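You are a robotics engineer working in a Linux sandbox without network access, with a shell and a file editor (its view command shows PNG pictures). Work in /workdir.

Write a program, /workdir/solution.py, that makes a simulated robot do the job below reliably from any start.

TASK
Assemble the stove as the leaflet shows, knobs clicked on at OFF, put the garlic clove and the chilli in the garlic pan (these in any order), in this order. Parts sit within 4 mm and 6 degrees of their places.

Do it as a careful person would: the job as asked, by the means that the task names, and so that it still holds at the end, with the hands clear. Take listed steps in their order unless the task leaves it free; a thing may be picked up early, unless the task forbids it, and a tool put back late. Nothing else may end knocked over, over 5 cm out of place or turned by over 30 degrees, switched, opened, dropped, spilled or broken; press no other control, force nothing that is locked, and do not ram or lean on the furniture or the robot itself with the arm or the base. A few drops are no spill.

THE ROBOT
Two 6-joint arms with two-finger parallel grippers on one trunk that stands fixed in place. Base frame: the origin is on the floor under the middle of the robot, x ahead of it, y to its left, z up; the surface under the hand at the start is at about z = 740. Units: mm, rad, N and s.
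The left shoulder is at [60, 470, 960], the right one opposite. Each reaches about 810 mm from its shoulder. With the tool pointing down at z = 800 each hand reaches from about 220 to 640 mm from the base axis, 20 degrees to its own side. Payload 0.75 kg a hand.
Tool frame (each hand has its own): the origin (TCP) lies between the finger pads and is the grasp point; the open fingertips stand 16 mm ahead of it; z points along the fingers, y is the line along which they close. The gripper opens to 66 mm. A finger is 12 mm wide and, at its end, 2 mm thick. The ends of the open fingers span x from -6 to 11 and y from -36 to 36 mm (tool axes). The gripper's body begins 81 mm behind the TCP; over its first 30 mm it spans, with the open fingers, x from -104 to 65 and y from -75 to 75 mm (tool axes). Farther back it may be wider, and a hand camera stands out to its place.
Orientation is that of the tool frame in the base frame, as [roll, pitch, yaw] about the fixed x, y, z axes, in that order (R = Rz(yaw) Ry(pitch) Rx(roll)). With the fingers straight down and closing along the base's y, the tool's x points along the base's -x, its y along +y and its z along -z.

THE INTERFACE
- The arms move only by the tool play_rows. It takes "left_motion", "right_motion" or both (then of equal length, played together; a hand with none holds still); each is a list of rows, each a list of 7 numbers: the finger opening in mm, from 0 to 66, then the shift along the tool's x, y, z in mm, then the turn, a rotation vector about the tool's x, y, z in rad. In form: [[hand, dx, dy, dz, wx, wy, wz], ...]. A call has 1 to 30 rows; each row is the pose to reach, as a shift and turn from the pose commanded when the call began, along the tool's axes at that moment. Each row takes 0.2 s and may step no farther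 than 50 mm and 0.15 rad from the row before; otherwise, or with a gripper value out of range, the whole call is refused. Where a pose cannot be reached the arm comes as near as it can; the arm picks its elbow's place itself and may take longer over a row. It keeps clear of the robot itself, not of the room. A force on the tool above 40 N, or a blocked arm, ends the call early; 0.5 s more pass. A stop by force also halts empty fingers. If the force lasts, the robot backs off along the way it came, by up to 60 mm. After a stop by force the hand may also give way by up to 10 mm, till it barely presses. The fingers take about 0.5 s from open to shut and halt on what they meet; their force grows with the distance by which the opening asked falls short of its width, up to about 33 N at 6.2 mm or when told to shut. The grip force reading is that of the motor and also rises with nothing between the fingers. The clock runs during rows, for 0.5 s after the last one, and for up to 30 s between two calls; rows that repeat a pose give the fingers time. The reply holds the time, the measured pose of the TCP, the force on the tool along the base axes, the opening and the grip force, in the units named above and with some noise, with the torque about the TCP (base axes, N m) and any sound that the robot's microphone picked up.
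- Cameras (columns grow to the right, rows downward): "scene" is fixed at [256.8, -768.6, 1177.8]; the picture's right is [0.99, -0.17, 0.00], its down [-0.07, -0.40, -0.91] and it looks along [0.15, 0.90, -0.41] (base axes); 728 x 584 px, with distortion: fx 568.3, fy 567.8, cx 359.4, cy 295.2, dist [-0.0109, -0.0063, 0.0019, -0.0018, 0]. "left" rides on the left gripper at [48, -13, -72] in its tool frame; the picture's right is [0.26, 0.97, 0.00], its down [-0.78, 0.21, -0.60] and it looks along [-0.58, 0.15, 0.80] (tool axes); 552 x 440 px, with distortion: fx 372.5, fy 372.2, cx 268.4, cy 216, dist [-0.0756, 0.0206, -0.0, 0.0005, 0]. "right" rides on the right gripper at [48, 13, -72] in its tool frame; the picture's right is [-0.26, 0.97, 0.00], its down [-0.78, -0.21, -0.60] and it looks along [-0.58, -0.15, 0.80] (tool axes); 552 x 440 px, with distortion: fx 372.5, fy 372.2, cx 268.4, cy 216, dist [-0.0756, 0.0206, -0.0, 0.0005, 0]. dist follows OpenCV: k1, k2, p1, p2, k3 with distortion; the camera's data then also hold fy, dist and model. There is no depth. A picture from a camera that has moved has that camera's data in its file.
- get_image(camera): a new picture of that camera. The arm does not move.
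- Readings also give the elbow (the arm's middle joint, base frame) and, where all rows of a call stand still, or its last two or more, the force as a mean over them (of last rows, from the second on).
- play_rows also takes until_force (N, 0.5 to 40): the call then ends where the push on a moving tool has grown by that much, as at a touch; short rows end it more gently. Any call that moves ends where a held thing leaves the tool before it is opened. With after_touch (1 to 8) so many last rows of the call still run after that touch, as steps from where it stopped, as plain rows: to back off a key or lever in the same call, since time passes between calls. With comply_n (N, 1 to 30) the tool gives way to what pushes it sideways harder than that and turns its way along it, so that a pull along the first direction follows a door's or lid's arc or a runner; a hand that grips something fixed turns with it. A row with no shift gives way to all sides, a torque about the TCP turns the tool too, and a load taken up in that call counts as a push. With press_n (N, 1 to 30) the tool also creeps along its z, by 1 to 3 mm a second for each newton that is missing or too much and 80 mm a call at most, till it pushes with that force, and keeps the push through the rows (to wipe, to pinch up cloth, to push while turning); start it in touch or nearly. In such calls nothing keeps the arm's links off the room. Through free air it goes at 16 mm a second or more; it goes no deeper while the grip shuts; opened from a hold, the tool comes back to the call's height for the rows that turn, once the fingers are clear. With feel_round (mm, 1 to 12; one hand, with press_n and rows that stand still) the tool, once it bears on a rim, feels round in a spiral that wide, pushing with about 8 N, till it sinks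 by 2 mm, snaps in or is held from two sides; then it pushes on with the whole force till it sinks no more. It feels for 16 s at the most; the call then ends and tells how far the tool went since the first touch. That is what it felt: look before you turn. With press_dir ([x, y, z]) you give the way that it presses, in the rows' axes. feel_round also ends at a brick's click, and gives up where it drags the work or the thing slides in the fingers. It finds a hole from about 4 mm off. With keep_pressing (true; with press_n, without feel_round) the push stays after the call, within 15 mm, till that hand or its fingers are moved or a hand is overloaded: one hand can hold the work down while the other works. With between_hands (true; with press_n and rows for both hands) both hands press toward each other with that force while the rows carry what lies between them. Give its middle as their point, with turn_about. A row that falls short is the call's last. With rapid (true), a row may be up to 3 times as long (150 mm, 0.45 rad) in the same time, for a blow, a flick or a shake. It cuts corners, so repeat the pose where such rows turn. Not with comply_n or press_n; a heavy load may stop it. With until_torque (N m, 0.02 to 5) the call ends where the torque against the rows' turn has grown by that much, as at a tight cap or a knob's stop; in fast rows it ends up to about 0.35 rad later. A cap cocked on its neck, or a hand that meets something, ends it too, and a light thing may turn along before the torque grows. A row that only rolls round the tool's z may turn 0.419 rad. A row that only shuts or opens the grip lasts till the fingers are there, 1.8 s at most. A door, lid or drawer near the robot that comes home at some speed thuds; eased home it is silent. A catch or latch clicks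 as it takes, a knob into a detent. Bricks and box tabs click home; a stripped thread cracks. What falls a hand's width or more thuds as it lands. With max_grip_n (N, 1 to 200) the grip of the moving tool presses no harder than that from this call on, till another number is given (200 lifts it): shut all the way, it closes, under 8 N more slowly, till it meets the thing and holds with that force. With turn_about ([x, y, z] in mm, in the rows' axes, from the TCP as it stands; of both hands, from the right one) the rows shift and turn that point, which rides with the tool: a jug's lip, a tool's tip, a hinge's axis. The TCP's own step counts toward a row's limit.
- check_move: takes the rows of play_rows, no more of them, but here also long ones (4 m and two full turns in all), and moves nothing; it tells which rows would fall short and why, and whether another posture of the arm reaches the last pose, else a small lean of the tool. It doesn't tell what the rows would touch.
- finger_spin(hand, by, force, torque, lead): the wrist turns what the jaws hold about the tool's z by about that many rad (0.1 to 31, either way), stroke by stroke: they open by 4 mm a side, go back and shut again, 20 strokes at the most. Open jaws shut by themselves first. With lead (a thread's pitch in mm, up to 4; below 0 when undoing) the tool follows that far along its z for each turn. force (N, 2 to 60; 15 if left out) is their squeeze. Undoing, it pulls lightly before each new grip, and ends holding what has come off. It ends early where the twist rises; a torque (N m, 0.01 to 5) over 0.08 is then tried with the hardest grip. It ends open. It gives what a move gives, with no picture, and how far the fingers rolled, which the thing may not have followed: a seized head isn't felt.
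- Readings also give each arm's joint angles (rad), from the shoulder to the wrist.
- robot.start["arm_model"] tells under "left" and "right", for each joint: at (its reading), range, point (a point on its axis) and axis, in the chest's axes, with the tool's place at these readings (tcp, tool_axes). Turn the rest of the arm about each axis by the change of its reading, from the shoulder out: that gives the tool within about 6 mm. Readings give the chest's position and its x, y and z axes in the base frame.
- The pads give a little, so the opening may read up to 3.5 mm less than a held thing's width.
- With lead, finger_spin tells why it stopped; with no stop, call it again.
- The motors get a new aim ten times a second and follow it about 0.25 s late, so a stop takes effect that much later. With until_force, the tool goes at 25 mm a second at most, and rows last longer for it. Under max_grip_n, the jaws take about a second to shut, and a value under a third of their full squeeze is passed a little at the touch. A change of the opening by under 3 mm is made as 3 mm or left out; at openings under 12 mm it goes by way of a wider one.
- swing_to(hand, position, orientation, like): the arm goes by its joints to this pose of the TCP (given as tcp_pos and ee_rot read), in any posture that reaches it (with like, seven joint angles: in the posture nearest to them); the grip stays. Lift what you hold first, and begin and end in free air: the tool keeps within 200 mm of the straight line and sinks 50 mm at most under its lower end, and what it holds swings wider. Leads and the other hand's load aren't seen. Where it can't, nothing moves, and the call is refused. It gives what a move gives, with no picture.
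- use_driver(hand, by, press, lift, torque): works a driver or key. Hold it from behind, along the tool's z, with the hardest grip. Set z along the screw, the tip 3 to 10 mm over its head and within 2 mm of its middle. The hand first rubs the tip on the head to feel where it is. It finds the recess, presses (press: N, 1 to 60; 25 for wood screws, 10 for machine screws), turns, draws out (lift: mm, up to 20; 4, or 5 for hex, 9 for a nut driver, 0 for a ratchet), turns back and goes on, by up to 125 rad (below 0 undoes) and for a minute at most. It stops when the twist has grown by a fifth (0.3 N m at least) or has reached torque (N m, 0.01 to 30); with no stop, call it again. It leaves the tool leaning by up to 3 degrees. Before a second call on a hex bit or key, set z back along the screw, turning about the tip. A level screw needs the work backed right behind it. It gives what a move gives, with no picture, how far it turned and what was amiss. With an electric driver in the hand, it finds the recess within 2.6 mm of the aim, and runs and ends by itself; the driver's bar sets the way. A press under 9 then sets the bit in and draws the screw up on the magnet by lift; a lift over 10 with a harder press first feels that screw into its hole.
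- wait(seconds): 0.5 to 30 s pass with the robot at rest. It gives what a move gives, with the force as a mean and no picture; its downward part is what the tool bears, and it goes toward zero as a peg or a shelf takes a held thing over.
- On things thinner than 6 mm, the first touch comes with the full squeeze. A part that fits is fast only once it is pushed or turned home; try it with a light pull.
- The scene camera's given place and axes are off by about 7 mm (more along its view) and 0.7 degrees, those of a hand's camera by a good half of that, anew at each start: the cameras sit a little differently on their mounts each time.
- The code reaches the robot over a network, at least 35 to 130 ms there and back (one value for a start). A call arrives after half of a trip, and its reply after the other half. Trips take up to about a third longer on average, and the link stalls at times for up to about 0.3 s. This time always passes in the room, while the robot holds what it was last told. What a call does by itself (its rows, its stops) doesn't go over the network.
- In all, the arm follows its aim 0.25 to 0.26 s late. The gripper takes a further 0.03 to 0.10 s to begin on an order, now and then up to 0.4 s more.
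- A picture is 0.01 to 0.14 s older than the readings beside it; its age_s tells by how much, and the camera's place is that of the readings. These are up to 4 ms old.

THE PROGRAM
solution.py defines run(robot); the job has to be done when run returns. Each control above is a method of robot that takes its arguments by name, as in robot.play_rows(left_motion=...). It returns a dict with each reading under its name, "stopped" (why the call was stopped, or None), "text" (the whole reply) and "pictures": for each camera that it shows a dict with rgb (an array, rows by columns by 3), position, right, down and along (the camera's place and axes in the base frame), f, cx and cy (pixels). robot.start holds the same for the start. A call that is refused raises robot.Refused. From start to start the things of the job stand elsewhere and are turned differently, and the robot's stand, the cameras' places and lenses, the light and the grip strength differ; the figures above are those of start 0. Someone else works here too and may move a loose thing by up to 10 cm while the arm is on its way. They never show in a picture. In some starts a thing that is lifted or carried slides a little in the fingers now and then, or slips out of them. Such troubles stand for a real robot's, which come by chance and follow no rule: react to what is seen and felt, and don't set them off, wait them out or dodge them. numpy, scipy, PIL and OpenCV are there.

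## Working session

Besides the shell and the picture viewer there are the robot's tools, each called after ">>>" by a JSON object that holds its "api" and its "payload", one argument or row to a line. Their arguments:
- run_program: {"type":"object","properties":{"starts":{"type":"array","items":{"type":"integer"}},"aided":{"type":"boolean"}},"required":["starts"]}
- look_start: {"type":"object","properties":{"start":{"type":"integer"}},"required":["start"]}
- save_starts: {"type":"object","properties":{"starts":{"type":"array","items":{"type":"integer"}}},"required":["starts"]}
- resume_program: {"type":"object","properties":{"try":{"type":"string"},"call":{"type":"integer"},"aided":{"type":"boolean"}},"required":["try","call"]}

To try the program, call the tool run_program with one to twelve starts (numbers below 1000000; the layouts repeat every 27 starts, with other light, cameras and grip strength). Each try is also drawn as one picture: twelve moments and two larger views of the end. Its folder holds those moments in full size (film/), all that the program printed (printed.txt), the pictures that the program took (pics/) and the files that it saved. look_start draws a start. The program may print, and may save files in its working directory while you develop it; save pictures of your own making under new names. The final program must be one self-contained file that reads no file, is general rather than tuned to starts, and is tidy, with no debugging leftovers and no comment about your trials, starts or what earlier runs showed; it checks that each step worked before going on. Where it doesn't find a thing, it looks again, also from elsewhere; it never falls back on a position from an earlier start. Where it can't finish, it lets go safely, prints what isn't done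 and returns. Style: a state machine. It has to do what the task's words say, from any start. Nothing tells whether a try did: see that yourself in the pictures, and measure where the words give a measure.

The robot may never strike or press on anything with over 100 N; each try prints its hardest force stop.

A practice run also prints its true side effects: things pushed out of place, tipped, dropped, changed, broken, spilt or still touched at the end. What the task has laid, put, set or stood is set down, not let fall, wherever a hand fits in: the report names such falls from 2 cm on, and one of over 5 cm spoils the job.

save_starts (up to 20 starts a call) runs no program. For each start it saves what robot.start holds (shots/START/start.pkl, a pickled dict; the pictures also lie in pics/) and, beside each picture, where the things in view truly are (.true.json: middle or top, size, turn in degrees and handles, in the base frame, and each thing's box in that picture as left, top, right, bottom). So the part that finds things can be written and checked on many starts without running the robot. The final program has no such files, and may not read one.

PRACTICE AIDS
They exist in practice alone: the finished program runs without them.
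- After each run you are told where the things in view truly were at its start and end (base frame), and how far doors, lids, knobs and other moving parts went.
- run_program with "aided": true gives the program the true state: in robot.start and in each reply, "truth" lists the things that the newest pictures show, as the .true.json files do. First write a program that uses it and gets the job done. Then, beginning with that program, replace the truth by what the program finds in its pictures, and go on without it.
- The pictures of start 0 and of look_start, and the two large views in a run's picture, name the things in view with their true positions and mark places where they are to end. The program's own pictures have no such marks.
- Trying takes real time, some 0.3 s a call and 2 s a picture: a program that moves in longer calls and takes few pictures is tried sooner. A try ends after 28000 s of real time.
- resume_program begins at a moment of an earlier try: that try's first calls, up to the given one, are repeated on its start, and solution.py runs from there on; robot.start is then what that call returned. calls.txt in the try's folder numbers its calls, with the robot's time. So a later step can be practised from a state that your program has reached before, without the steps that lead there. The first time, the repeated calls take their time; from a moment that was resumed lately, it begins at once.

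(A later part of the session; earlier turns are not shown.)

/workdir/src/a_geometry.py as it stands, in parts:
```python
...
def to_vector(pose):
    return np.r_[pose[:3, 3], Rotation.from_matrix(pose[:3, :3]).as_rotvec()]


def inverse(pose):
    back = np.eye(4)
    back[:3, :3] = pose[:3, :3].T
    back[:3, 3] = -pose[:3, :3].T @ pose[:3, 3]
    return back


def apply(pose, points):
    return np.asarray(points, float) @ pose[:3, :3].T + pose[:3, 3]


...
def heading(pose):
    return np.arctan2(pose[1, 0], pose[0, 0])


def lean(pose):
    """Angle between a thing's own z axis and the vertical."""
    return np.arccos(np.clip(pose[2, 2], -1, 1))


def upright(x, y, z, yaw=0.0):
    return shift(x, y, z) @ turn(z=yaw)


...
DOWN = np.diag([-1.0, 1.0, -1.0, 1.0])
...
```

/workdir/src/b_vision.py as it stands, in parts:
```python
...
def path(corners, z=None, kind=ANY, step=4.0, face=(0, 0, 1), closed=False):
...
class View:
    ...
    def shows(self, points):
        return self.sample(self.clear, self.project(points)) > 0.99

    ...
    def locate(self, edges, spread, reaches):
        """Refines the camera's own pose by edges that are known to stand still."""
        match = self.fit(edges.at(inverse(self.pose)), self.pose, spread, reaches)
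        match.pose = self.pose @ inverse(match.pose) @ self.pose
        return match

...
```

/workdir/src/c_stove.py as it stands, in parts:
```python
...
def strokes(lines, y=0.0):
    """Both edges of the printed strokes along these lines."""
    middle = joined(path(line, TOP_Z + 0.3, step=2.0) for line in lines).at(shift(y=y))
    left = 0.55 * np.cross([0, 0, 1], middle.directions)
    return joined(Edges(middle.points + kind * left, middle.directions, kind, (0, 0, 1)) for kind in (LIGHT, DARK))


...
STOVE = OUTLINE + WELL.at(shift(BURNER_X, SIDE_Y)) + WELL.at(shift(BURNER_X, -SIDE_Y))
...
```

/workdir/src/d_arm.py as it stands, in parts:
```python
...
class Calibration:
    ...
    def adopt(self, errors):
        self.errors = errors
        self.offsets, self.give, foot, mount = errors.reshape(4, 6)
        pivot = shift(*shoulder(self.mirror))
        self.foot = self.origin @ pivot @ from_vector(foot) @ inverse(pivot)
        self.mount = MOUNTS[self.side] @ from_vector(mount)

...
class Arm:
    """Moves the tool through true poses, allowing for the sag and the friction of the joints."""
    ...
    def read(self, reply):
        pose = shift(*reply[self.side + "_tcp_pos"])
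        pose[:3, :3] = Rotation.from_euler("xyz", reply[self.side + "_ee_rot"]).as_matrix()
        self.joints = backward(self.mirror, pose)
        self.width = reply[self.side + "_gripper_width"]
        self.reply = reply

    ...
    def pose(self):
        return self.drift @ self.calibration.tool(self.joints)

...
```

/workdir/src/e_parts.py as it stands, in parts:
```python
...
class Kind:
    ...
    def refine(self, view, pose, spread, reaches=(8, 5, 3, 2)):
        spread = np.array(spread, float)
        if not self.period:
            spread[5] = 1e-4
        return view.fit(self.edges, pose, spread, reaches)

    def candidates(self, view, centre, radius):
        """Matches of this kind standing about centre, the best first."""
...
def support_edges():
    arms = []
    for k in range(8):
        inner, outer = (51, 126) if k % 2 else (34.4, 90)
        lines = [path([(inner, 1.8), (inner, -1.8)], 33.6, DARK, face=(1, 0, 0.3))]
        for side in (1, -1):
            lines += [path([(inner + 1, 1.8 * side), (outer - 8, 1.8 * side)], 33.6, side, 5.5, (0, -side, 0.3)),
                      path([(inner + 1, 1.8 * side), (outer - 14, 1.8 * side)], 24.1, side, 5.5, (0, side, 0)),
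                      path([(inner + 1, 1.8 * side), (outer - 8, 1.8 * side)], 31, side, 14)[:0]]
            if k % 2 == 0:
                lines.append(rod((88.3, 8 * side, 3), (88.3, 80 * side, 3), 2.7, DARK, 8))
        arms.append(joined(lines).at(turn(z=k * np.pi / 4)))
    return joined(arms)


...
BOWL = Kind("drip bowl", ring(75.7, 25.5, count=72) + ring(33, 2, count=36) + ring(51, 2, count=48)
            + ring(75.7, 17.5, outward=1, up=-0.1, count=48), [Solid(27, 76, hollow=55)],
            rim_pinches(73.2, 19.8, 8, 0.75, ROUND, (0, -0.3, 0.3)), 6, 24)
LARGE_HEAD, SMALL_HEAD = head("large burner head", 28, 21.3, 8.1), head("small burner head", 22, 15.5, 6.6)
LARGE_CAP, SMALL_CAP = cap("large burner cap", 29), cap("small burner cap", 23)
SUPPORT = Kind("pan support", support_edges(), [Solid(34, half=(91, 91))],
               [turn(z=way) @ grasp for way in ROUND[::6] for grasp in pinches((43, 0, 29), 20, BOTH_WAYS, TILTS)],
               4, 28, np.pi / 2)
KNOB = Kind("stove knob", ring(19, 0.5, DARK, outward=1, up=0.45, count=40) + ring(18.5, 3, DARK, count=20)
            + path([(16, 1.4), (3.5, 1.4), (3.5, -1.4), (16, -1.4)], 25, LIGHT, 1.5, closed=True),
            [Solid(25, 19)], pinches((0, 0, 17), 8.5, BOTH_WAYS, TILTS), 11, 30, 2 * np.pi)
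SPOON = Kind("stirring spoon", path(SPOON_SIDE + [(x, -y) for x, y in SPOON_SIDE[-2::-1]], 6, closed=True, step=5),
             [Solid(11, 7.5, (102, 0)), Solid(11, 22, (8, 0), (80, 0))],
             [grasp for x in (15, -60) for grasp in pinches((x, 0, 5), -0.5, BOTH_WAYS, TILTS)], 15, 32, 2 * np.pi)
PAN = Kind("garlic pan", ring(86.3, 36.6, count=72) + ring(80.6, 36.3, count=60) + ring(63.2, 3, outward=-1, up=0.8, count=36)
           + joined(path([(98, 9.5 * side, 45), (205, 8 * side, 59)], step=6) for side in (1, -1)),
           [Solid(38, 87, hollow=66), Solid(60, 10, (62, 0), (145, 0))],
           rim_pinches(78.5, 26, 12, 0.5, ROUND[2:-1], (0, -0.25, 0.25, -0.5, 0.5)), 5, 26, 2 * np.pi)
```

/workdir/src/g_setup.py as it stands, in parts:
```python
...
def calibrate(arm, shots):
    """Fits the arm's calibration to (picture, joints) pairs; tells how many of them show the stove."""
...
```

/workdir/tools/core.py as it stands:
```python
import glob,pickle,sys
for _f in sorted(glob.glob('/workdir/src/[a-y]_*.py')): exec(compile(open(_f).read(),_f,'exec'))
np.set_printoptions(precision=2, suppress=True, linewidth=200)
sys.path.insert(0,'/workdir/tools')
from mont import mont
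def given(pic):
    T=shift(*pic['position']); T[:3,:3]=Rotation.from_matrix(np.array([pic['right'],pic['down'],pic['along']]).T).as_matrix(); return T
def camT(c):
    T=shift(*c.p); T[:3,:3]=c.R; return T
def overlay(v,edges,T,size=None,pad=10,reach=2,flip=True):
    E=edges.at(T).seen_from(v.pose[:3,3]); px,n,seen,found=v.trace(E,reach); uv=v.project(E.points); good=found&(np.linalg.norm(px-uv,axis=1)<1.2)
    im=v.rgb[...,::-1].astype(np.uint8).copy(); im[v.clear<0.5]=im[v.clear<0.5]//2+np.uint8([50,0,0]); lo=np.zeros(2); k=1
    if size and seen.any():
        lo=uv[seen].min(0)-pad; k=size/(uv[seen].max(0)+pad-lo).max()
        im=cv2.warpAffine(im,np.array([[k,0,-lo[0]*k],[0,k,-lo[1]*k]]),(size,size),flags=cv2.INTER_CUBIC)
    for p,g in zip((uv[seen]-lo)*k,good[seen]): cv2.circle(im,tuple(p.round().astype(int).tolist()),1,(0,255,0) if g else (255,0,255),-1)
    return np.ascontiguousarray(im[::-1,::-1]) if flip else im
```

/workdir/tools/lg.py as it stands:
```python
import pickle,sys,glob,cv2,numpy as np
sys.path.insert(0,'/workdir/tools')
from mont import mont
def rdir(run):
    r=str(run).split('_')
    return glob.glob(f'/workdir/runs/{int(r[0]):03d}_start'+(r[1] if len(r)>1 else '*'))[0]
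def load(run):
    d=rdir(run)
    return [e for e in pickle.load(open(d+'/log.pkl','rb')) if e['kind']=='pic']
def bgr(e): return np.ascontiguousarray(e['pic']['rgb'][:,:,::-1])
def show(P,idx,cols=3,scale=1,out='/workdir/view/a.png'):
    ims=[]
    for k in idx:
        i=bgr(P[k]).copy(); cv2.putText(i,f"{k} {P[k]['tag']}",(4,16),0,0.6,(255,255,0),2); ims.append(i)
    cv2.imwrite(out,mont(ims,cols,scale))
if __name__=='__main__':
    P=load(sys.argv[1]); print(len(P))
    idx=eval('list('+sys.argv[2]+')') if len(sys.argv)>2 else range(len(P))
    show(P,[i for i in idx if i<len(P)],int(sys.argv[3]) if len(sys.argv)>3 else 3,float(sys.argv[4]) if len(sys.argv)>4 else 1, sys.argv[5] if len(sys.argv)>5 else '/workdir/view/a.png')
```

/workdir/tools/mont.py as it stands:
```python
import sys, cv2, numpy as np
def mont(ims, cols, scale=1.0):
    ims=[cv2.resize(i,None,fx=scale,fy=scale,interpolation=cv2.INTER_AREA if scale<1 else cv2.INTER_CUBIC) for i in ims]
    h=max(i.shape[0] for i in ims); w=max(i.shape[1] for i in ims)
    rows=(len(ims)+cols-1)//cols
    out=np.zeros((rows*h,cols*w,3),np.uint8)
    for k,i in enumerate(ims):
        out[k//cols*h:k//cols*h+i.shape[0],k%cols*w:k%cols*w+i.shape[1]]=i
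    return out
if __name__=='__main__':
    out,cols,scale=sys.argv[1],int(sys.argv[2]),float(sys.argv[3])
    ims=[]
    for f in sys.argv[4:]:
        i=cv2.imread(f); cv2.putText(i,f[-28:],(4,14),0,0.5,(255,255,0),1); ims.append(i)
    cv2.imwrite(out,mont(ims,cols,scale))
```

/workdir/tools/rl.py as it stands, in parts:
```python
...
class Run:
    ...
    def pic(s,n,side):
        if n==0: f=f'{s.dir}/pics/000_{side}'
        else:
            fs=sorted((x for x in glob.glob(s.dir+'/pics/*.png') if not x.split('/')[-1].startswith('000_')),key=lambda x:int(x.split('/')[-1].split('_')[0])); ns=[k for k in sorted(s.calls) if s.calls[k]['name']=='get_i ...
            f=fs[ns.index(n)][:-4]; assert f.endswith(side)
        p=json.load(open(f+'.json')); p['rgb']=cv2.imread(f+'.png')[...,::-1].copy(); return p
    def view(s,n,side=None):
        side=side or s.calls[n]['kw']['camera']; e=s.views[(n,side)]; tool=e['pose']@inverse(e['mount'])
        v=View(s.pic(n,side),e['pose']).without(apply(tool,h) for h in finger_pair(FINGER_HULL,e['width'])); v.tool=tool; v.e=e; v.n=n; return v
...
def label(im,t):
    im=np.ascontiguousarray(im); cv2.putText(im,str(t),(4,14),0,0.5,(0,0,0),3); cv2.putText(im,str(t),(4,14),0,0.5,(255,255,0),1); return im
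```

View /workdir/view/a.png

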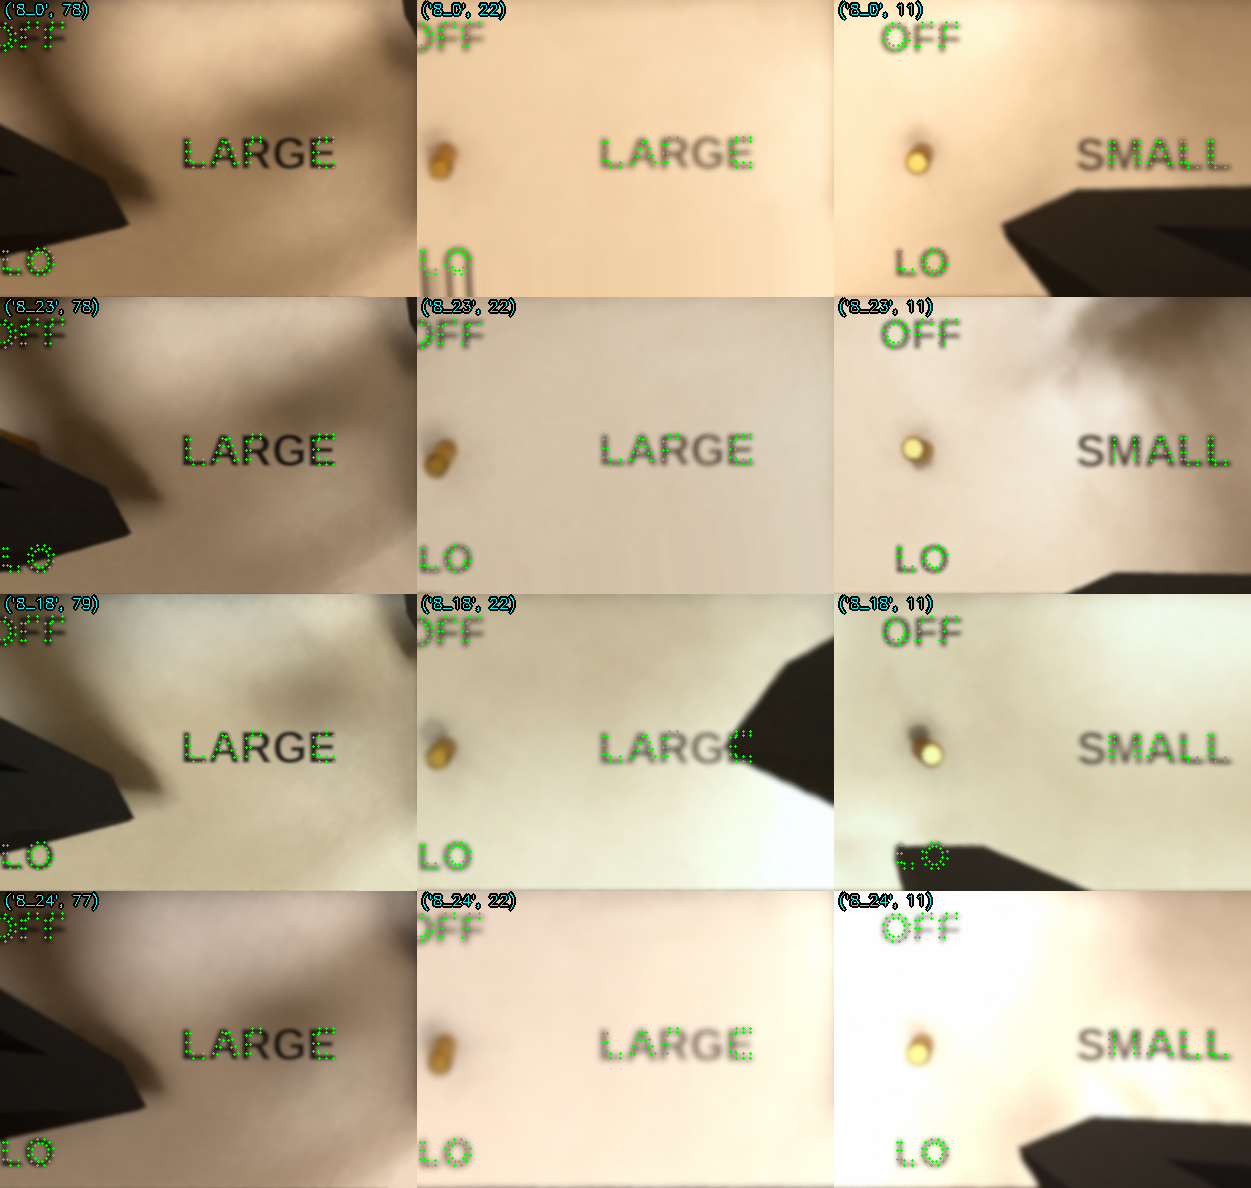

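```bash
cd /workdir && sed -i 's/for line in lines).at(shift(y=y))/for line in lines).at(shift(-0.15, y + 0.1))/' src/c_stove.py && cd tools && cat >> rl.py <<'E'
class Fake:
    def __init__(s,st): s.start=pickle.load(open(f'/workdir/shots/{st%27}/start.pkl','rb'))
def recal(r,side,verbose=False):
    a=Arm(Fake(r.start),side); ks=[k for k,s in sorted(r.views) if s==side and not r.views[(k,s)].get('tag')]
    if side=='left': ks=ks[:10]
    shots=[(r.pic(k,side),r.views[(k,side)]['joints']) for k in ks]
    a.calibration.origin=r.views[(ks[-1],side)]['foot']; a.calibration.adopt(a.calibration.errors); n=calibrate(a,shots); a.ks=ks; a.shots=shots
    return a
E
cat > t8.py <<'E'
from rl import *
for name in ('8_0','8_18','8_23','8_24'):
  r=Run(name); print(name,r.S[:2,3],np.degrees(heading(r.S)))
  for side in ('left','right'):
    a=recal(r,side); c=a.calibration
    print(side,"off", c.offsets * 1e3, "give", c.give * 1e3, "foot", c.errors[15:18] * 1e3, "mount", c.errors[18:21], c.errors[21:] * 1e3, "stove", inverse(c.foot)[:3, 3], np.degrees(-heading(c.foot)).round(1))
    D=[]
    for k,sh in zip(a.ks,a.shots):
        v=a.view(*sh); m=v.locate(STOVE,(2,2,2,.01,.01,.01),(6,3,2)); t0=v.pose@inverse(c.mount); t=m.pose@inverse(c.mount); D.append(np.r_[t[:3,3]-t0[:3,3],to_vector(t@inverse(t0))[3:]*1e3,m.found*100])
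    print(np.array(D).T.round(1))
    if side=='left':
        for n,e in r.calls.items():
            if e['name']=='play_rows' and 'left_motion' in e['kw'] and 10<e['o']['left_contact_force'][2]<20:
                a.read(e['o']); print('   touch',n,(a.pose[:3,3]-[0,0,810]).round(1),'%.3f'%lean(a.pose@DOWN),end='')
        print()
E
python3 t8.py
```

```text
8_0 [429. 287.] 1.0
left off [ 0.   -4.16 -9.02 21.51 34.24  9.6 ] give [ 0.    0.54  0.99  7.67 -8.2  -0.  ] foot [ 0.72 -0.18 -0.49] mount [ 0.04 -1.16 -1.93] [-6.21  1.31  4.58] stove [425.56 286.68   4.78] 0.4
[[  0.2   0.3   0.2   0.1   0.4   0.2  -0.4  -1.6   0.4   0.3]
 [  0.9  -0.1   0.7   0.5  -0.2  -0.1  -2.3   1.1  -0.    0.5]
 [ -0.1   0.1  -0.3   0.7  -0.1   0.3   0.5   0.8   0.5  -0.3]
 [ -0.8  -1.5  -2.1  -1.4  -0.2  -1.5   4.6  -2.9  -1.5   1.4]
 [  1.7   2.9   1.3   1.3   0.5   1.2   0.7  -2.    1.4  -0. ]
 [ -0.3  -0.6   0.    0.8  -2.    0.3  -1.9   1.8  -2.    1. ]
 [ 99.2 100.   99.2  96.   96.1  92.2  99.4  96.7  93.1  97.9]]
   touch 71 [-99.9 -49.9  13.9] 0.005   touch 81 [-100.4   59.4   21.2] 0.007
right off [ -0.03  -4.3   -7.78  25.55 -34.53  -2.28] give [ -0.     0.19   0.28 -20.67  -0.4   -0.  ] foot [-1.68 -3.05 -2.99] mount [-1.18  2.74  5.5 ] [-6.25 -2.95  8.72] stove [433.18 296.14   7.38] 1.3
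[[ -0.   -0.3   0.   -0.1   0.7  -0.5  -0.6  -0.3]
 [ -0.4  -0.   -0.1  -0.2  -0.    0.4  -0.4   0.1]
 [ -0.1  -0.7  -0.3  -0.3  -0.5  -0.6  -0.6   0.1]
 [ -2.1   2.1   1.4   0.4  -0.3   0.3   1.6  -3.1]
 [  0.2  -2.   -0.7  -2.9  -1.5   1.2  -1.5  -3. ]
 [ -0.3  -0.1   0.7   2.5  -0.4  -1.4  -0.8  -1.3]
 [100.  100.   99.5 100.   99.3  99.3  98.9  99.4]]
8_18 [373. 140.] 6.000000000000001
left off [ 0.01 -2.31 -8.85 -1.42 48.79 26.28] give [ 0.    0.17  0.   -4.15 -8.97  0.  ] foot [-0.22  0.72 -1.5 ] mount [-0.32 -0.11  0.36] [0.92 4.2  4.08] stove [370.56 144.7    4.83] 6.0
[[  0.3   0.4  -0.1   0.3   0.2  -0.1  -0.3  -0.2  -0.   -0.1]
 [  0.2   0.2   0.    0.3  -0.3  -0.2   0.1   0.4  -0.3   0.6]
 [  0.   -0.2  -0.2   0.1   0.4   0.    0.    0.2   0.1   0.1]
 [  0.2  -1.1  -0.6  -0.5   1.6   1.4  -1.4  -1.2   1.4  -1.6]
 [  1.6   1.3  -0.2   2.   -0.1   0.7  -2.    0.   -0.8  -0.7]
 [  0.8  -0.1  -0.   -0.8  -1.5  -1.1   0.1   2.2   0.3  -0.6]
 [ 97.6 100.  100.   95.8  95.2  95.1  97.8  93.4  96.5  98. ]]
   touch 69 [-100.6  -50.4   13.9] 0.006   touch 70 [-100.5  -50.4   13.9] 0.005   touch 71 [-100.5  -50.4   13.8] 0.005   touch 82 [-100.3   59.9   20.4] 0.006   touch 83 [-100.    59.8   20.3] 0.009
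right off [ -0.02 -14.16   2.16  47.38 -39.94 -10.7 ] give [ -0.     0.62   0.7  -18.33   0.03   0.  ] foot [-0.7  -1.38 -2.37] mount [-5.23 -0.47 -6.71] [-1.13  3.37  4.78] stove [374.45 148.59   5.94] 7.0
[[  0.    0.   -0.4  -0.1   0.6  -0.9  -0.6   0.5]
 [ -0.5   0.1   0.4  -0.6  -0.4  -0.   -0.5  -0.1]
 [ -0.1  -0.6  -0.7  -0.1  -0.3  -0.5  -0.7   0.2]
 [ -2.9   2.7   0.8   2.4   0.8   0.4   0.1  -3.1]
 [ -0.   -1.4  -2.5  -2.7  -1.3  -2.   -0.    0.3]
 [  0.   -0.5   1.3   1.2   2.1  -0.6  -2.2   1. ]
 [100.  100.  100.   99.1 100.  100.  100.  100. ]]
8_23 [437. 345.] 4.0
left off [  0.02  -3.79  -2.6  -85.42 -17.69  85.  ] give [ 0.    0.29  0.5  -0.24 -8.67  0.  ] foot [ 1.3   0.38 -1.53] mount [-0.66  0.21  4.6 ] [-5.61  7.23 -0.45] stove [444.98 355.     4.75] 5.9
[[ -0.2  -0.   -0.2  -0.4   0.3   0.4   0.   -1.3   0.5  -0. ]
 [  0.6  -0.1   0.7   0.3  -0.1   0.   -1.1   0.3   0.    0.4]
 [  0.2  -0.2  -0.    0.5   0.1  -0.2   0.    0.3   0.    0. ]
 [ -0.3  -1.5  -1.5  -2.1  -0.1   0.7   1.1  -1.3   0.9  -0.4]
 [  0.1  -0.   -0.9  -0.1   0.7  -0.3  -0.3  -1.   -0.2  -0.3]
 [  0.4  -0.2  -1.2   1.1  -1.3  -0.1  -0.4  -0.1  -1.7   0.1]
 [ 98.1 100.  100.   96.3  97.   96.4  98.8  97.1  95.3  94.7]]
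   touch 67 [-102.   -47.7   14.3] 0.008   touch 81 [-101.9   59.9   21.1] 0.003
right off [ -0.02  -1.46   1.42 -28.22 -19.82  -8.37] give [  0.     0.38   0.38 -15.39  -5.25  -0.  ] foot [-3.49 -3.88 -2.03] mount [0.02 1.47 1.74] [-0.32 -4.65  0.52] stove [442.33 339.96   2.25] 3.8
[[  0.    0.2  -0.4   0.3   0.3  -0.3  -0.1  -0.2]
 [ -0.   -0.2   0.5  -1.1  -0.2   0.3  -0.1  -0.1]
 [  0.   -0.6  -0.5   0.1  -0.3  -0.4  -0.8   0.4]
 [  0.    1.3   1.2   0.7   0.8  -0.2   1.6  -1.9]
 [  0.   -0.4  -1.2   0.8  -0.5  -1.7  -0.   -3.3]
 [ -0.    0.1  -0.5   2.1   0.6  -1.5  -0.1  -0.3]
 [  0.  100.   99.6 100.  100.  100.  100.  100. ]]
8_24 [362. 301.] -1.0
left off [ 0.01  1.02 -3.14 59.6  40.73  7.29] give [-0.    0.32 -0.59 -3.09 -8.7  -0.  ] foot [-1.33 -0.8  -1.01] mount [  4.72   1.74 -10.18] [ 0.99 -2.92 -6.62] stove [350.4  295.63   2.72] -2.1
[[  0.6   0.2   0.4   0.3  -0.5  -0.3  -0.7   0.5  -0.1  -0.1]
 [ -0.1  -0.3  -0.1  -0.2   0.3  -0.2   0.    0.3  -0.4  -0.1]
 [ -0.1   0.4   0.1   0.1  -0.1   0.2  -0.   -0.    0.1  -0.3]
 [  1.8   0.8  -0.3   1.    0.8   1.4   1.4  -2.1   1.7   0.3]
 [  1.1   0.4   1.2   0.6   0.6  -1.4  -1.5   0.4  -0.6  -0.6]
 [  0.2   0.7  -0.4  -0.    0.8  -1.5   1.4  -0.2   0.2   0.3]
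 [ 97.3 100.  100.   96.7  93.8  91.8  98.7  97.3  93.5  99.4]]
   touch 71 [-100.5  -48.7   13.9] 0.005   touch 80 [-100.5   60.3   20.7] 0.007
right off [ -0.01  -8.12  -5.72 -23.67  -5.1   -1.95] give [ -0.     0.63   0.59 -15.65   1.59  -0.  ] foot [-2.21 -0.19 -1.15] mount [ 2.14  3.4  -5.2 ] [ 0.8  -3.74 -1.  ] stove [372.58 301.63   5.23] -1.6
[[ -0.    0.3  -0.9   0.8   0.7  -1.4  -0.1  -0.1]
 [  0.   -0.1   0.1  -0.4   0.   -0.   -0.5   0.2]
 [  0.   -0.4  -0.4  -0.1  -0.   -0.8  -0.1   0.1]
 [  0.    2.    1.    2.1   1.1   1.    0.4  -2.8]
 [ -0.   -0.1  -1.7   0.6   2.9  -4.1  -0.4  -2.1]
 [  0.    0.3  -0.1   1.4  -0.1  -0.8  -0.   -1.3]
 [  0.  100.  100.  100.  100.   99.6 100.  100. ]]
```

```bash
cd /workdir/tools && cat lg.py && cat > t9.py <<'E'
from core import *
import json
from lg import load,rdir
for name in ('3_0','4_0','5_0','6_0','7_0','7_1'):
    try: L=pickle.load(open(rdir(name)+'/log.pkl','rb'))
    except Exception as e: print(name,e); continue
    e=L[5]; print(name,len(L),type(e),list(e.keys()) if isinstance(e,dict) else '')
E
python3 t9.py; cat fingers.py | head -40
```

```text
import pickle,sys,glob,cv2,numpy as np
sys.path.insert(0,'/workdir/tools')
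from mont import mont
def rdir(run):
    r=str(run).split('_')
    return glob.glob(f'/workdir/runs/{int(r[0]):03d}_start'+(r[1] if len(r)>1 else '*'))[0]
def load(run):
    d=rdir(run)
    return [e for e in pickle.load(open(d+'/log.pkl','rb')) if e['kind']=='pic']
def bgr(e): return np.ascontiguousarray(e['pic']['rgb'][:,:,::-1])
def show(P,idx,cols=3,scale=1,out='/workdir/view/a.png'):
    ims=[]
    for k in idx:
        i=bgr(P[k]).copy(); cv2.putText(i,f"{k} {P[k]['tag']}",(4,16),0,0.6,(255,255,0),2); ims.append(i)
    cv2.imwrite(out,mont(ims,cols,scale))
if __name__=='__main__':
    P=load(sys.argv[1]); print(len(P))
    idx=eval('list('+sys.argv[2]+')') if len(sys.argv)>2 else range(len(P))
    show(P,[i for i in idx if i<len(P)],int(sys.argv[3]) if len(sys.argv)>3 else 3,float(sys.argv[4]) if len(sys.argv)>4 else 1, sys.argv[5] if len(sys.argv)>5 else '/workdir/view/a.png')
3_0 [Errno 2] No such file or directory: '/workdir/runs/003_start0/log.pkl'
4_0 99 <class 'dict'> ['kind', 'side', 'p', 'R', 'o']
5_0 85 <class 'dict'> ['kind', 'side', 'p', 'R', 'o']
6_0 82 <class 'dict'> ['kind', 'side', 'cam', 'tag', 'pic', 'p', 'R', 'o', 'truth']
7_0 106 <class 'tuple'> 
7_1 106 <class 'tuple'> 
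from core import *
MN={'left':np.array([48.5,-12.65,-72.95,-0.5439,-0.4186,1.2643]),'right':np.array([48.4,12.65,-72.25,-0.4483,-0.5823,1.7593])}
V=[]
for st in range(27):
    o=pickle.load(open(f'/workdir/shots/{st}/start.pkl','rb'))
    for s in MN: V.append((s,View(o['pictures'][s],from_vector(MN[s]))))
def tri(a,b):
    v=V[0][1]; f=lambda p: np.r_[v.project(np.array([p[0],-p[1],p[2]]))-a,v.project(p)-b]
    s=least_squares(f,[0,33,10.]); print(s.x,s.fun); return s.x
A=tri((144,115),(394,174)); B=tri((144,143),(378,203))
def model(m,g=66):
    A,B,C,D=m.reshape(4,3); out=[]
    for s in (1,-1):
        k=np.array([1,s,1]); e=joined([path([C*k,A*k],step=np.linalg.norm(C-A)/14,kind=-s,face=(0.5,0,-1)),path([A*k,B*k],step=np.linalg.norm(B-A)/8,kind=-s,face=(0.5,0,-1)),path([B*k,D*k],step=np.linalg.norm(B-D)/20,kind=-s,face=(0.5,0,-1))]); out.append(e)
    return joined(out)
def edge(a0,a1,b0,b1,z):
    v=V[0][1]
    def d(p,u0,u1):
        u0,u1=np.array(u0,float),np.array(u1,float); t=unit(u1-u0); q=v.project(p)-u0; return t[0]*q[1]-t[1]*q[0]
    s=least_squares(lambda p:[d(np.array([p[0],-p[1],z]),a0,a1),d(np.array([p[0],p[1],z]),b0,b1)],[5,33.]); print(s.x,z); return np.r_[s.x,z]
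C=edge((144,115),(0,137),(394,174),(552,280),-8); D=edge((144,143),(0,425),(378,203),(422,440),-25)
m=np.r_[A,B,C,D]; X=np.zeros((len(V),6)); sp=[3,3,3,.007,.007,.007]
for it in range(8):
    E=model(m); obs=[]
    if it==0:
        v=V[0][1]; 
        if v.trace(E,10)[3].mean()<v.trace(Edges(E.points,E.directions,-E.kinds,E.faces),10)[3].mean(): print('flip sign')
    for i,(s,v) in enumerate(V):
        r=v.fit(E,np.eye(4),sp,(35,25,16,10,6,4) if it<2 else (35,25,16,8,4,2)); X[i]=to_vector(r.pose); obs.append((r,)+v.trace(E.at(r.pose),10 if it<2 else 3))
    def f(y):
        P=model(y).points
        return np.r_[np.concatenate([((v.project(apply(r.pose,P))-px)*n).sum(1)[fo] for (s,v),(r,px,n,se,fo) in zip(V,obs)]),(y-m)/np.array([.5,.5,.5,.5,.5,.5,.5,.5,1e-5,.5,.5,1e-5])]
    s=least_squares(f,m,loss='soft_l1',f_scale=0.4); m=s.x
    mu=np.median(X,0); print(m.reshape(4,3).round(1).tolist(),np.median(np.abs(s.fun)).round(2),'found',np.percentile([o[0].found for o in obs],[5,50]),'mean',np.median(X[::2],0)[:3],np.median(X[1::2],0)[:3],'sd',X.std(0)*[1,1,1,1e3,1e3,1e3])
    m=(m.reshape(4,3)+[mu[0],0,mu[2]]).ravel()
print(X[:2],X[2:4],X[36:38],X[46:48],sep='\n')
cv2.imwrite('/workdir/view/a.png',mont([overlay(V[i][1],E,obs[i][0].pose,flip=False) for i in (0,1,46)],3))
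```

```bash
cd /workdir/tools && cat >> rl.py <<'E'
def survey(name):
    import os
    r=Run(name); f=f'/workdir/view/cal_{name}.pkl'
    if not os.path.exists(f): pickle.dump({s:(lambda c:(c.origin,c.errors))(recal(r,s).calibration) for s in ('left','right')},open(f,'wb'))
    C=pickle.load(open(f,'rb')); out=[]
    for (n,side),e in sorted(r.views.items()):
        if e.get('tag'):
            a=Arm(Fake(r.start),side); a.calibration.origin=C[side][0]; a.calibration.adopt(C[side][1]); v=a.view(r.pic(n,side),e['joints']); v.n=n; v.side=side; out.append(v)
    return r,out
def tr(r):
    return [(k,apply(inverse(r.S),p[:3]),np.radians(p[3])-heading(r.S)) for k,l in r.t0.items() for p in l]
E
cat > t10.py <<'E'
from rl import *
r,V=survey('8_23')
ims=[label(v.rgb[::-1,::-1,::-1].astype(np.uint8),v.n) for v in V]
cv2.imwrite('/workdir/view/a.png',mont(ims,4,0.72))
for t in tr(r): print(t)
E
python3 t10.py
```

```text
('table stove body', array([  0.,  -0., 780.]), np.float64(-1.5707963267948968))
('drip bowl', array([ 167.02, -392.61,  757.  ]), np.float64(-1.6755160819145565))
('drip bowl', array([  -4.14, -374.62,  757.  ]), np.float64(-1.6755160819145565))
('large burner head', array([-124.42, -317.09,  766.  ]), np.float64(-1.6755160819145565))
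('large burner cap', array([ -39.24, -489.46,  749.  ]), np.float64(-1.6755160819145565))
('pan support', array([198.44, 372.06, 761.  ]), np.float64(-1.6406094968746698))
('pan support', array([ -9.06, 386.57, 761.  ]), np.float64(-1.6406094968746698))
('small burner head', array([ 194.49, -515.82,  766.  ]), np.float64(-1.6755160819145565))
('small burner cap', array([-132.  , -396.76,  749.  ]), np.float64(-1.6755160819145565))
('stirring spoon', array([  98.53, -569.26,  757.  ]), np.float64(-1.6755160819145565))
('garlic pan', array([ 262.65, -114.6 ,  770.  ]), np.float64(1.48352986419518))
('stove knob', array([-140.22, -471.37,  756.  ]), np.float64(-1.2391837689159741))
('stove knob', array([-146.75, -536.07,  756.  ]), np.float64(-2.3736477827122884))
('garlic clove', array([  30.24, -499.33,  753.  ]), np.float64(-0.45378560551852565))
('pan', array([ 257.18, -178.37,  744.  ]), np.float64(1.48352986419518))
('chilli', array([ 115.96, -506.32,  752.  ]), np.float64(-0.017453292519943292))
```

View /workdir/view/a.png

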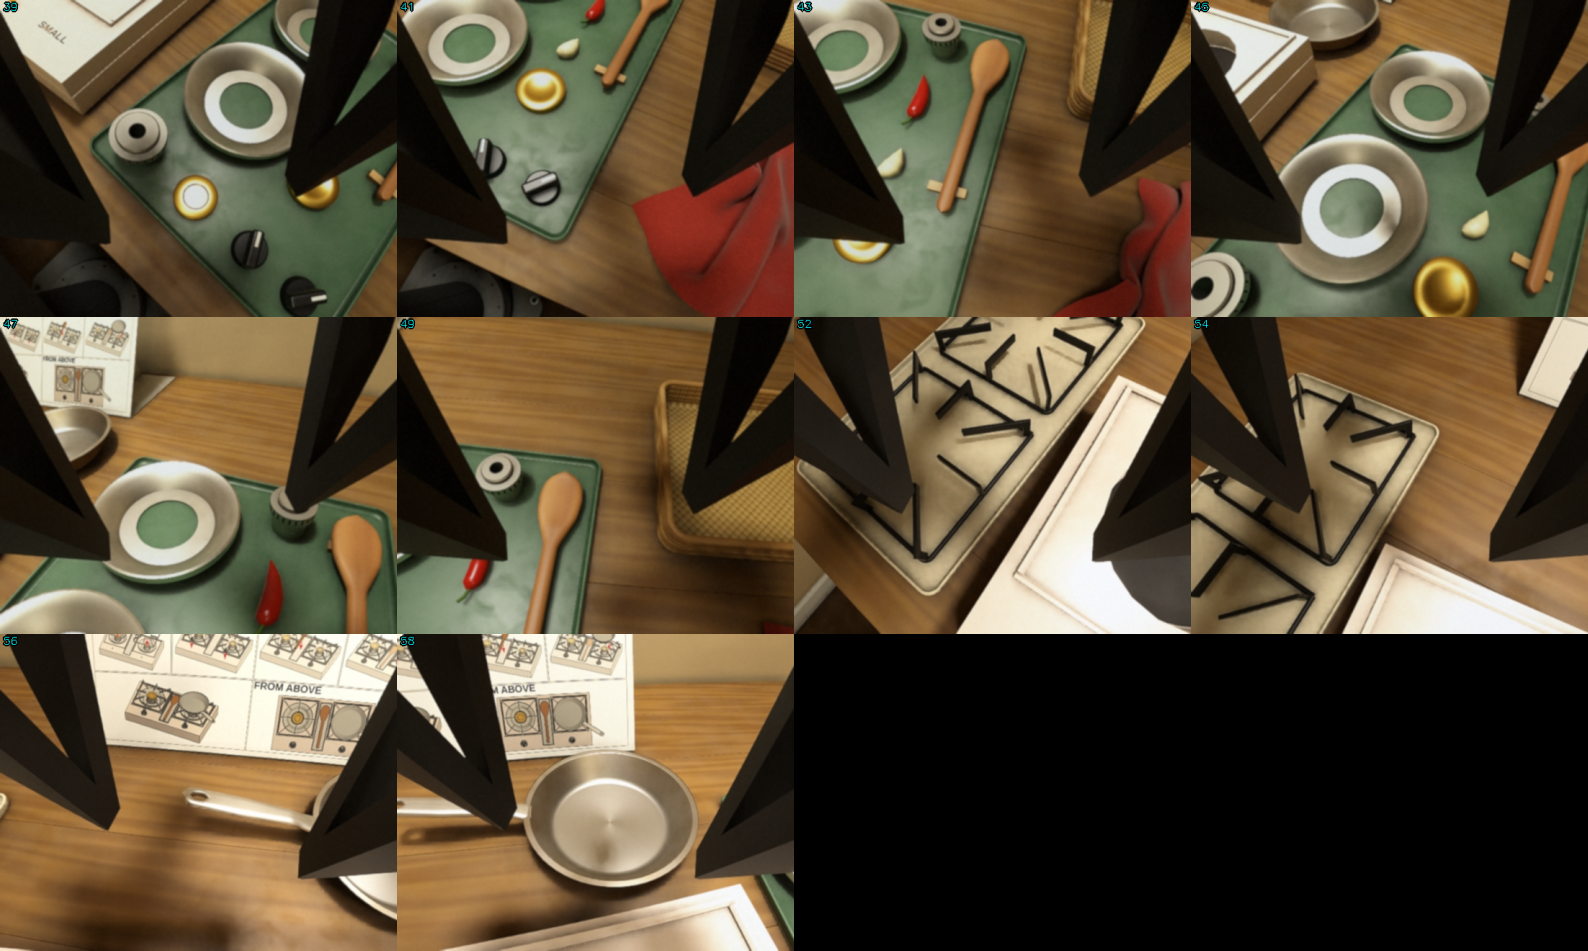

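```bash
cd /workdir && python3 - <<'E'
s=open('src/e_parts.py').read()
s=s.replace("""                      path([(inner + 1, 1.8 * side), (outer - 14, 1.8 * side)], 24.1, side, 5.5, (0, side, 0)),
                      path([(inner + 1, 1.8 * side), (outer - 8, 1.8 * side)], 31, side, 14)[:0]]""","""                      path([(inner + 1, 1.8 * side), (outer - 14, 1.8 * side)], 24.1, side, 5.5, (0, side, 0))]""")
open('src/e_parts.py','w').write(s)
E
cd tools; cat > t11.py <<'E'
from rl import *
import time
KS=[(BOWL,744),(LARGE_HEAD,744),(SMALL_HEAD,744),(LARGE_CAP,744),(SMALL_CAP,744),(KNOB,744),(SPOON,752),(SUPPORT,744),(PAN,740.5)]
for name in sys.argv[1:]:
  r,V=survey(name); T=tr(r)
  for K,z in KS:
    t0=time.time(); good=[];bad=[]
    P=[(p,y) for k,p,y in T if k==(K.name if K is not PAN else 'pan')]
    for v in V:
        if (v.side=='left')!=(K in (SUPPORT,PAN)): continue
        e,a=v.pose[:3,3],v.pose[:3,2]; c=e+a*(z-e[2])/a[2]
        for m in K.candidates(v,c,200):
            d=min((m.pose[:3,3]-[p[0],p[1],z] for p,y in P),key=np.linalg.norm)
            (good if np.linalg.norm(d)<12 else bad).append((m.found,m.seen,v.n,d,np.degrees(heading(m.pose))))
    print(name,K.name,'%.1fs'%(time.time()-t0),'GOOD',' '.join('%d:%.2f/%.2f(%.0f %.0f %.0f|%.0f)'%(g[2],g[0],g[1],*g[3],g[4]) for g in good),'BAD',' '.join('%d:%.2f/%.2f'%(g[2],g[0],g[1]) for g in sorted(bad,key=lambda g:-g[0])[:3]))
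E
python3 t11.py 8_0 8_23
```

```text
8_0 drip bowl 0.6s GOOD 39:0.97/0.51(3 2 -1|0) 41:0.96/0.77(4 3 -1|-0) 43:0.94/0.70(4 2 -1|-0) 45:0.99/0.68(2 2 1|0) 45:0.91/0.74(3 2 -3|-0) 47:0.94/0.81(2 1 -1|0) BAD 45:0.32/0.73 41:0.32/0.84 43:0.28/0.74
8_0 large burner head 0.9s GOOD 39:0.99/0.61(2 1 1|-0) 45:1.00/0.15(2 1 -0|0) BAD 43:0.44/0.72 39:0.44/0.55 47:0.43/0.69
8_0 small burner head 0.8s GOOD 43:0.91/0.73(4 0 1|0) 47:0.94/0.36(3 -0 0|-0) 47:0.35/0.26(10 1 0|0) 49:0.91/0.71(3 0 0|-0) 49:0.45/0.71(9 3 -1|-0) 49:0.43/0.71(-3 -3 -0|-0) BAD 47:0.53/0.18 45:0.48/0.44 39:0.43/0.60
8_0 large burner cap 0.5s GOOD 39:0.66/0.42(3 -0 2|0) 39:0.39/0.36(6 7 0|0) 41:0.63/0.56(5 2 2|-0) 41:0.53/0.55(1 -1 -1|-0) 41:0.36/0.55(1 8 0|0) 43:0.77/0.33(3 -1 4|-0) 43:0.54/0.33(2 5 -0|-0) 45:0.70/0.28(3 -1 0|-0) 45:0.45/0.28(-0 6 1|0) 45:0.43/0.22(-6 -2 -0|-0) BAD 49:0.76/0.18 47:0.72/0.25 43:0.61/0.56
8_0 small burner cap 0.5s GOOD 39:0.67/0.47(3 1 1|-0) 41:0.65/0.33(4 2 1|-0) 41:0.63/0.32(5 3 0|-0) BAD 39:0.86/0.53 47:0.73/0.28 47:0.73/0.28
8_0 stove knob 2.0s GOOD 39:0.68/0.86(2 1 1|22) 39:0.51/0.88(2 1 0|-174) 41:0.85/1.00(3 1 3|-42) 41:0.74/1.00(4 1 4|133) 41:0.54/0.88(3 1 1|31) BAD 47:0.50/0.65 49:0.49/0.81 47:0.49/0.49
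8_0 stirring spoon 2.1s GOOD 41:0.81/0.77(6 2 -0|-2) 43:0.62/1.00(3 0 1|-2) 45:0.61/0.57(-4 11 -0|-1) 49:0.65/0.72(2 -0 1|-1) BAD 39:0.90/0.62 39:0.89/0.48 45:0.84/0.64
8_0 pan support 0.5s GOOD 52:0.85/0.58(-1 -1 -1|86) 52:0.85/0.50(-1 -0 -1|86) 54:0.90/0.60(-2 -0 -2|86) BAD 54:0.38/0.27 54:0.32/0.64 52:0.31/0.59
8_0 garlic pan 2.4s GOOD 56:0.75/0.50(-2 1 -2|-7) 56:0.75/0.43(-4 3 -1|-87) 58:0.67/0.77(-2 1 -4|73) 58:0.66/0.80(-2 1 -4|-93) 58:0.45/0.75(-8 1 0|-177) 58:0.41/0.72(1 4 -0|38) BAD 54:0.46/0.49 52:0.33/0.56 54:0.31/0.40
8_23 drip bowl 0.5s GOOD 39:0.97/0.73(-0 1 -0|-0) 45:0.95/0.80(-1 1 -0|0) 45:0.93/0.70(-2 2 -1|-0) 47:0.95/0.76(-1 2 -1|-0) BAD 49:0.56/0.30 49:0.47/0.50 43:0.35/0.51
8_23 large burner head 0.6s GOOD 39:0.97/0.66(-1 2 1|-0) 45:0.98/0.43(-1 4 -0|-0) BAD 43:0.54/0.14 49:0.50/0.64 39:0.48/0.27
8_23 small burner head 0.7s GOOD 43:0.86/0.73(-1 1 1|-0) 43:0.27/0.73(-6 5 -1|-0) 47:0.87/0.33(-3 0 0|0) 49:0.88/0.65(-2 1 0|-0) 49:0.38/0.56(-2 9 -0|-0) 49:0.37/0.55(-9 5 0|0) BAD 39:0.63/0.60 45:0.48/0.44 41:0.47/0.71
8_23 large burner cap 0.5s GOOD 39:0.73/0.23(-3 -1 1|0) 41:0.48/0.55(-2 1 -1|-0) 41:0.42/0.56(3 11 -1|-0) 41:0.40/0.55(1 3 1|-0) 41:0.33/0.56(-5 7 0|0) 43:0.81/0.17(-3 5 0|0) 43:0.68/0.14(-1 9 -0|0) 43:0.44/0.11(3 2 0|0) 45:0.68/0.39(-1 1 -0|0) 45:0.27/0.33(-9 -2 -0|0) BAD 39:0.66/0.54 39:0.62/0.54 49:0.61/0.40
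8_23 small burner cap 0.5s GOOD 39:0.89/0.47(-3 2 8|-0) 39:0.88/0.47(-3 2 8|-0) 39:0.53/0.47(-1 2 1|0) BAD 43:0.76/0.56 43:0.74/0.56 45:0.74/0.44
8_23 stove knob 2.2s GOOD 39:0.80/1.00(-3 2 4|19) 39:0.69/0.76(-3 2 1|-47) 39:0.60/1.00(-3 2 3|-178) 39:0.53/0.75(-3 2 0|119) 41:0.74/0.49(-1 4 -0|-152) 41:0.74/0.62(-1 4 1|22) 41:0.68/0.39(-1 4 0|138) BAD 49:0.53/0.61 47:0.50/0.53 47:0.48/0.68
8_23 stirring spoon 2.2s GOOD 41:0.49/0.73(2 1 -0|-7) 43:0.59/1.00(-1 2 0|-6) 45:0.77/0.69(-3 -0 -1|-6) 47:0.49/0.52(-2 0 -0|-6) 47:0.25/0.51(-6 3 -0|-178) 49:0.67/0.69(-3 2 -0|-6) BAD 45:0.89/0.58 43:0.66/0.72 45:0.66/0.74
8_23 pan support 0.5s GOOD 52:0.93/0.38(4 -1 -1|86) 52:0.86/0.46(4 0 -1|86) 54:0.91/0.46(3 -1 -2|86) BAD 54:0.51/0.17 52:0.47/0.47 58:0.41/0.26
8_23 garlic pan 2.5s GOOD 58:0.73/0.88(-3 -1 -4|85) 58:0.71/0.87(-3 -1 -4|50) 58:0.71/0.86(-3 -1 -4|-141) 58:0.52/0.82(-6 -0 0|-109) BAD 56:0.46/0.46 56:0.43/0.37 54:0.33/0.45
```

```bash
cd /workdir/tools; cat > t12.py <<'E'
from rl import *
ims=[]
for K,z in [(LARGE_CAP,744),(SMALL_CAP,744),(KNOB,744),(SPOON,752),(PAN,740.5)]:
  row=[]
  for name in ('8_0','8_23','8_18','8_24'):
    r,V=survey(name); T=tr(r)
    for p,y in [(p,y) for k,p,y in T if k==(K.name if K is not PAN else 'pan')]:
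      for v in V:
        P=upright(p[0],p[1],z,y+(np.pi/2 if K in (KNOB,SPOON) else 0))
        if v.shows(apply(P,K.corners)).mean()>(0.75 if K.radius>50 else 0.95):
            m=K.refine(v,P,(5,5,1,.01,.01,.05),(10,6,3,2)); row.append(label(overlay(v,K.edges,m.pose,250,14),'%s %d %.2f'%(name,v.n,m.found)))
  row=row[::max(1,len(row)//6)][:6]; ims+=row+[np.zeros((250,250,3),np.uint8)]*(6-len(row))
cv2.imwrite('/workdir/view/a.png',mont(ims,6))
E
python3 t12.py
```

```text
(no output)
```

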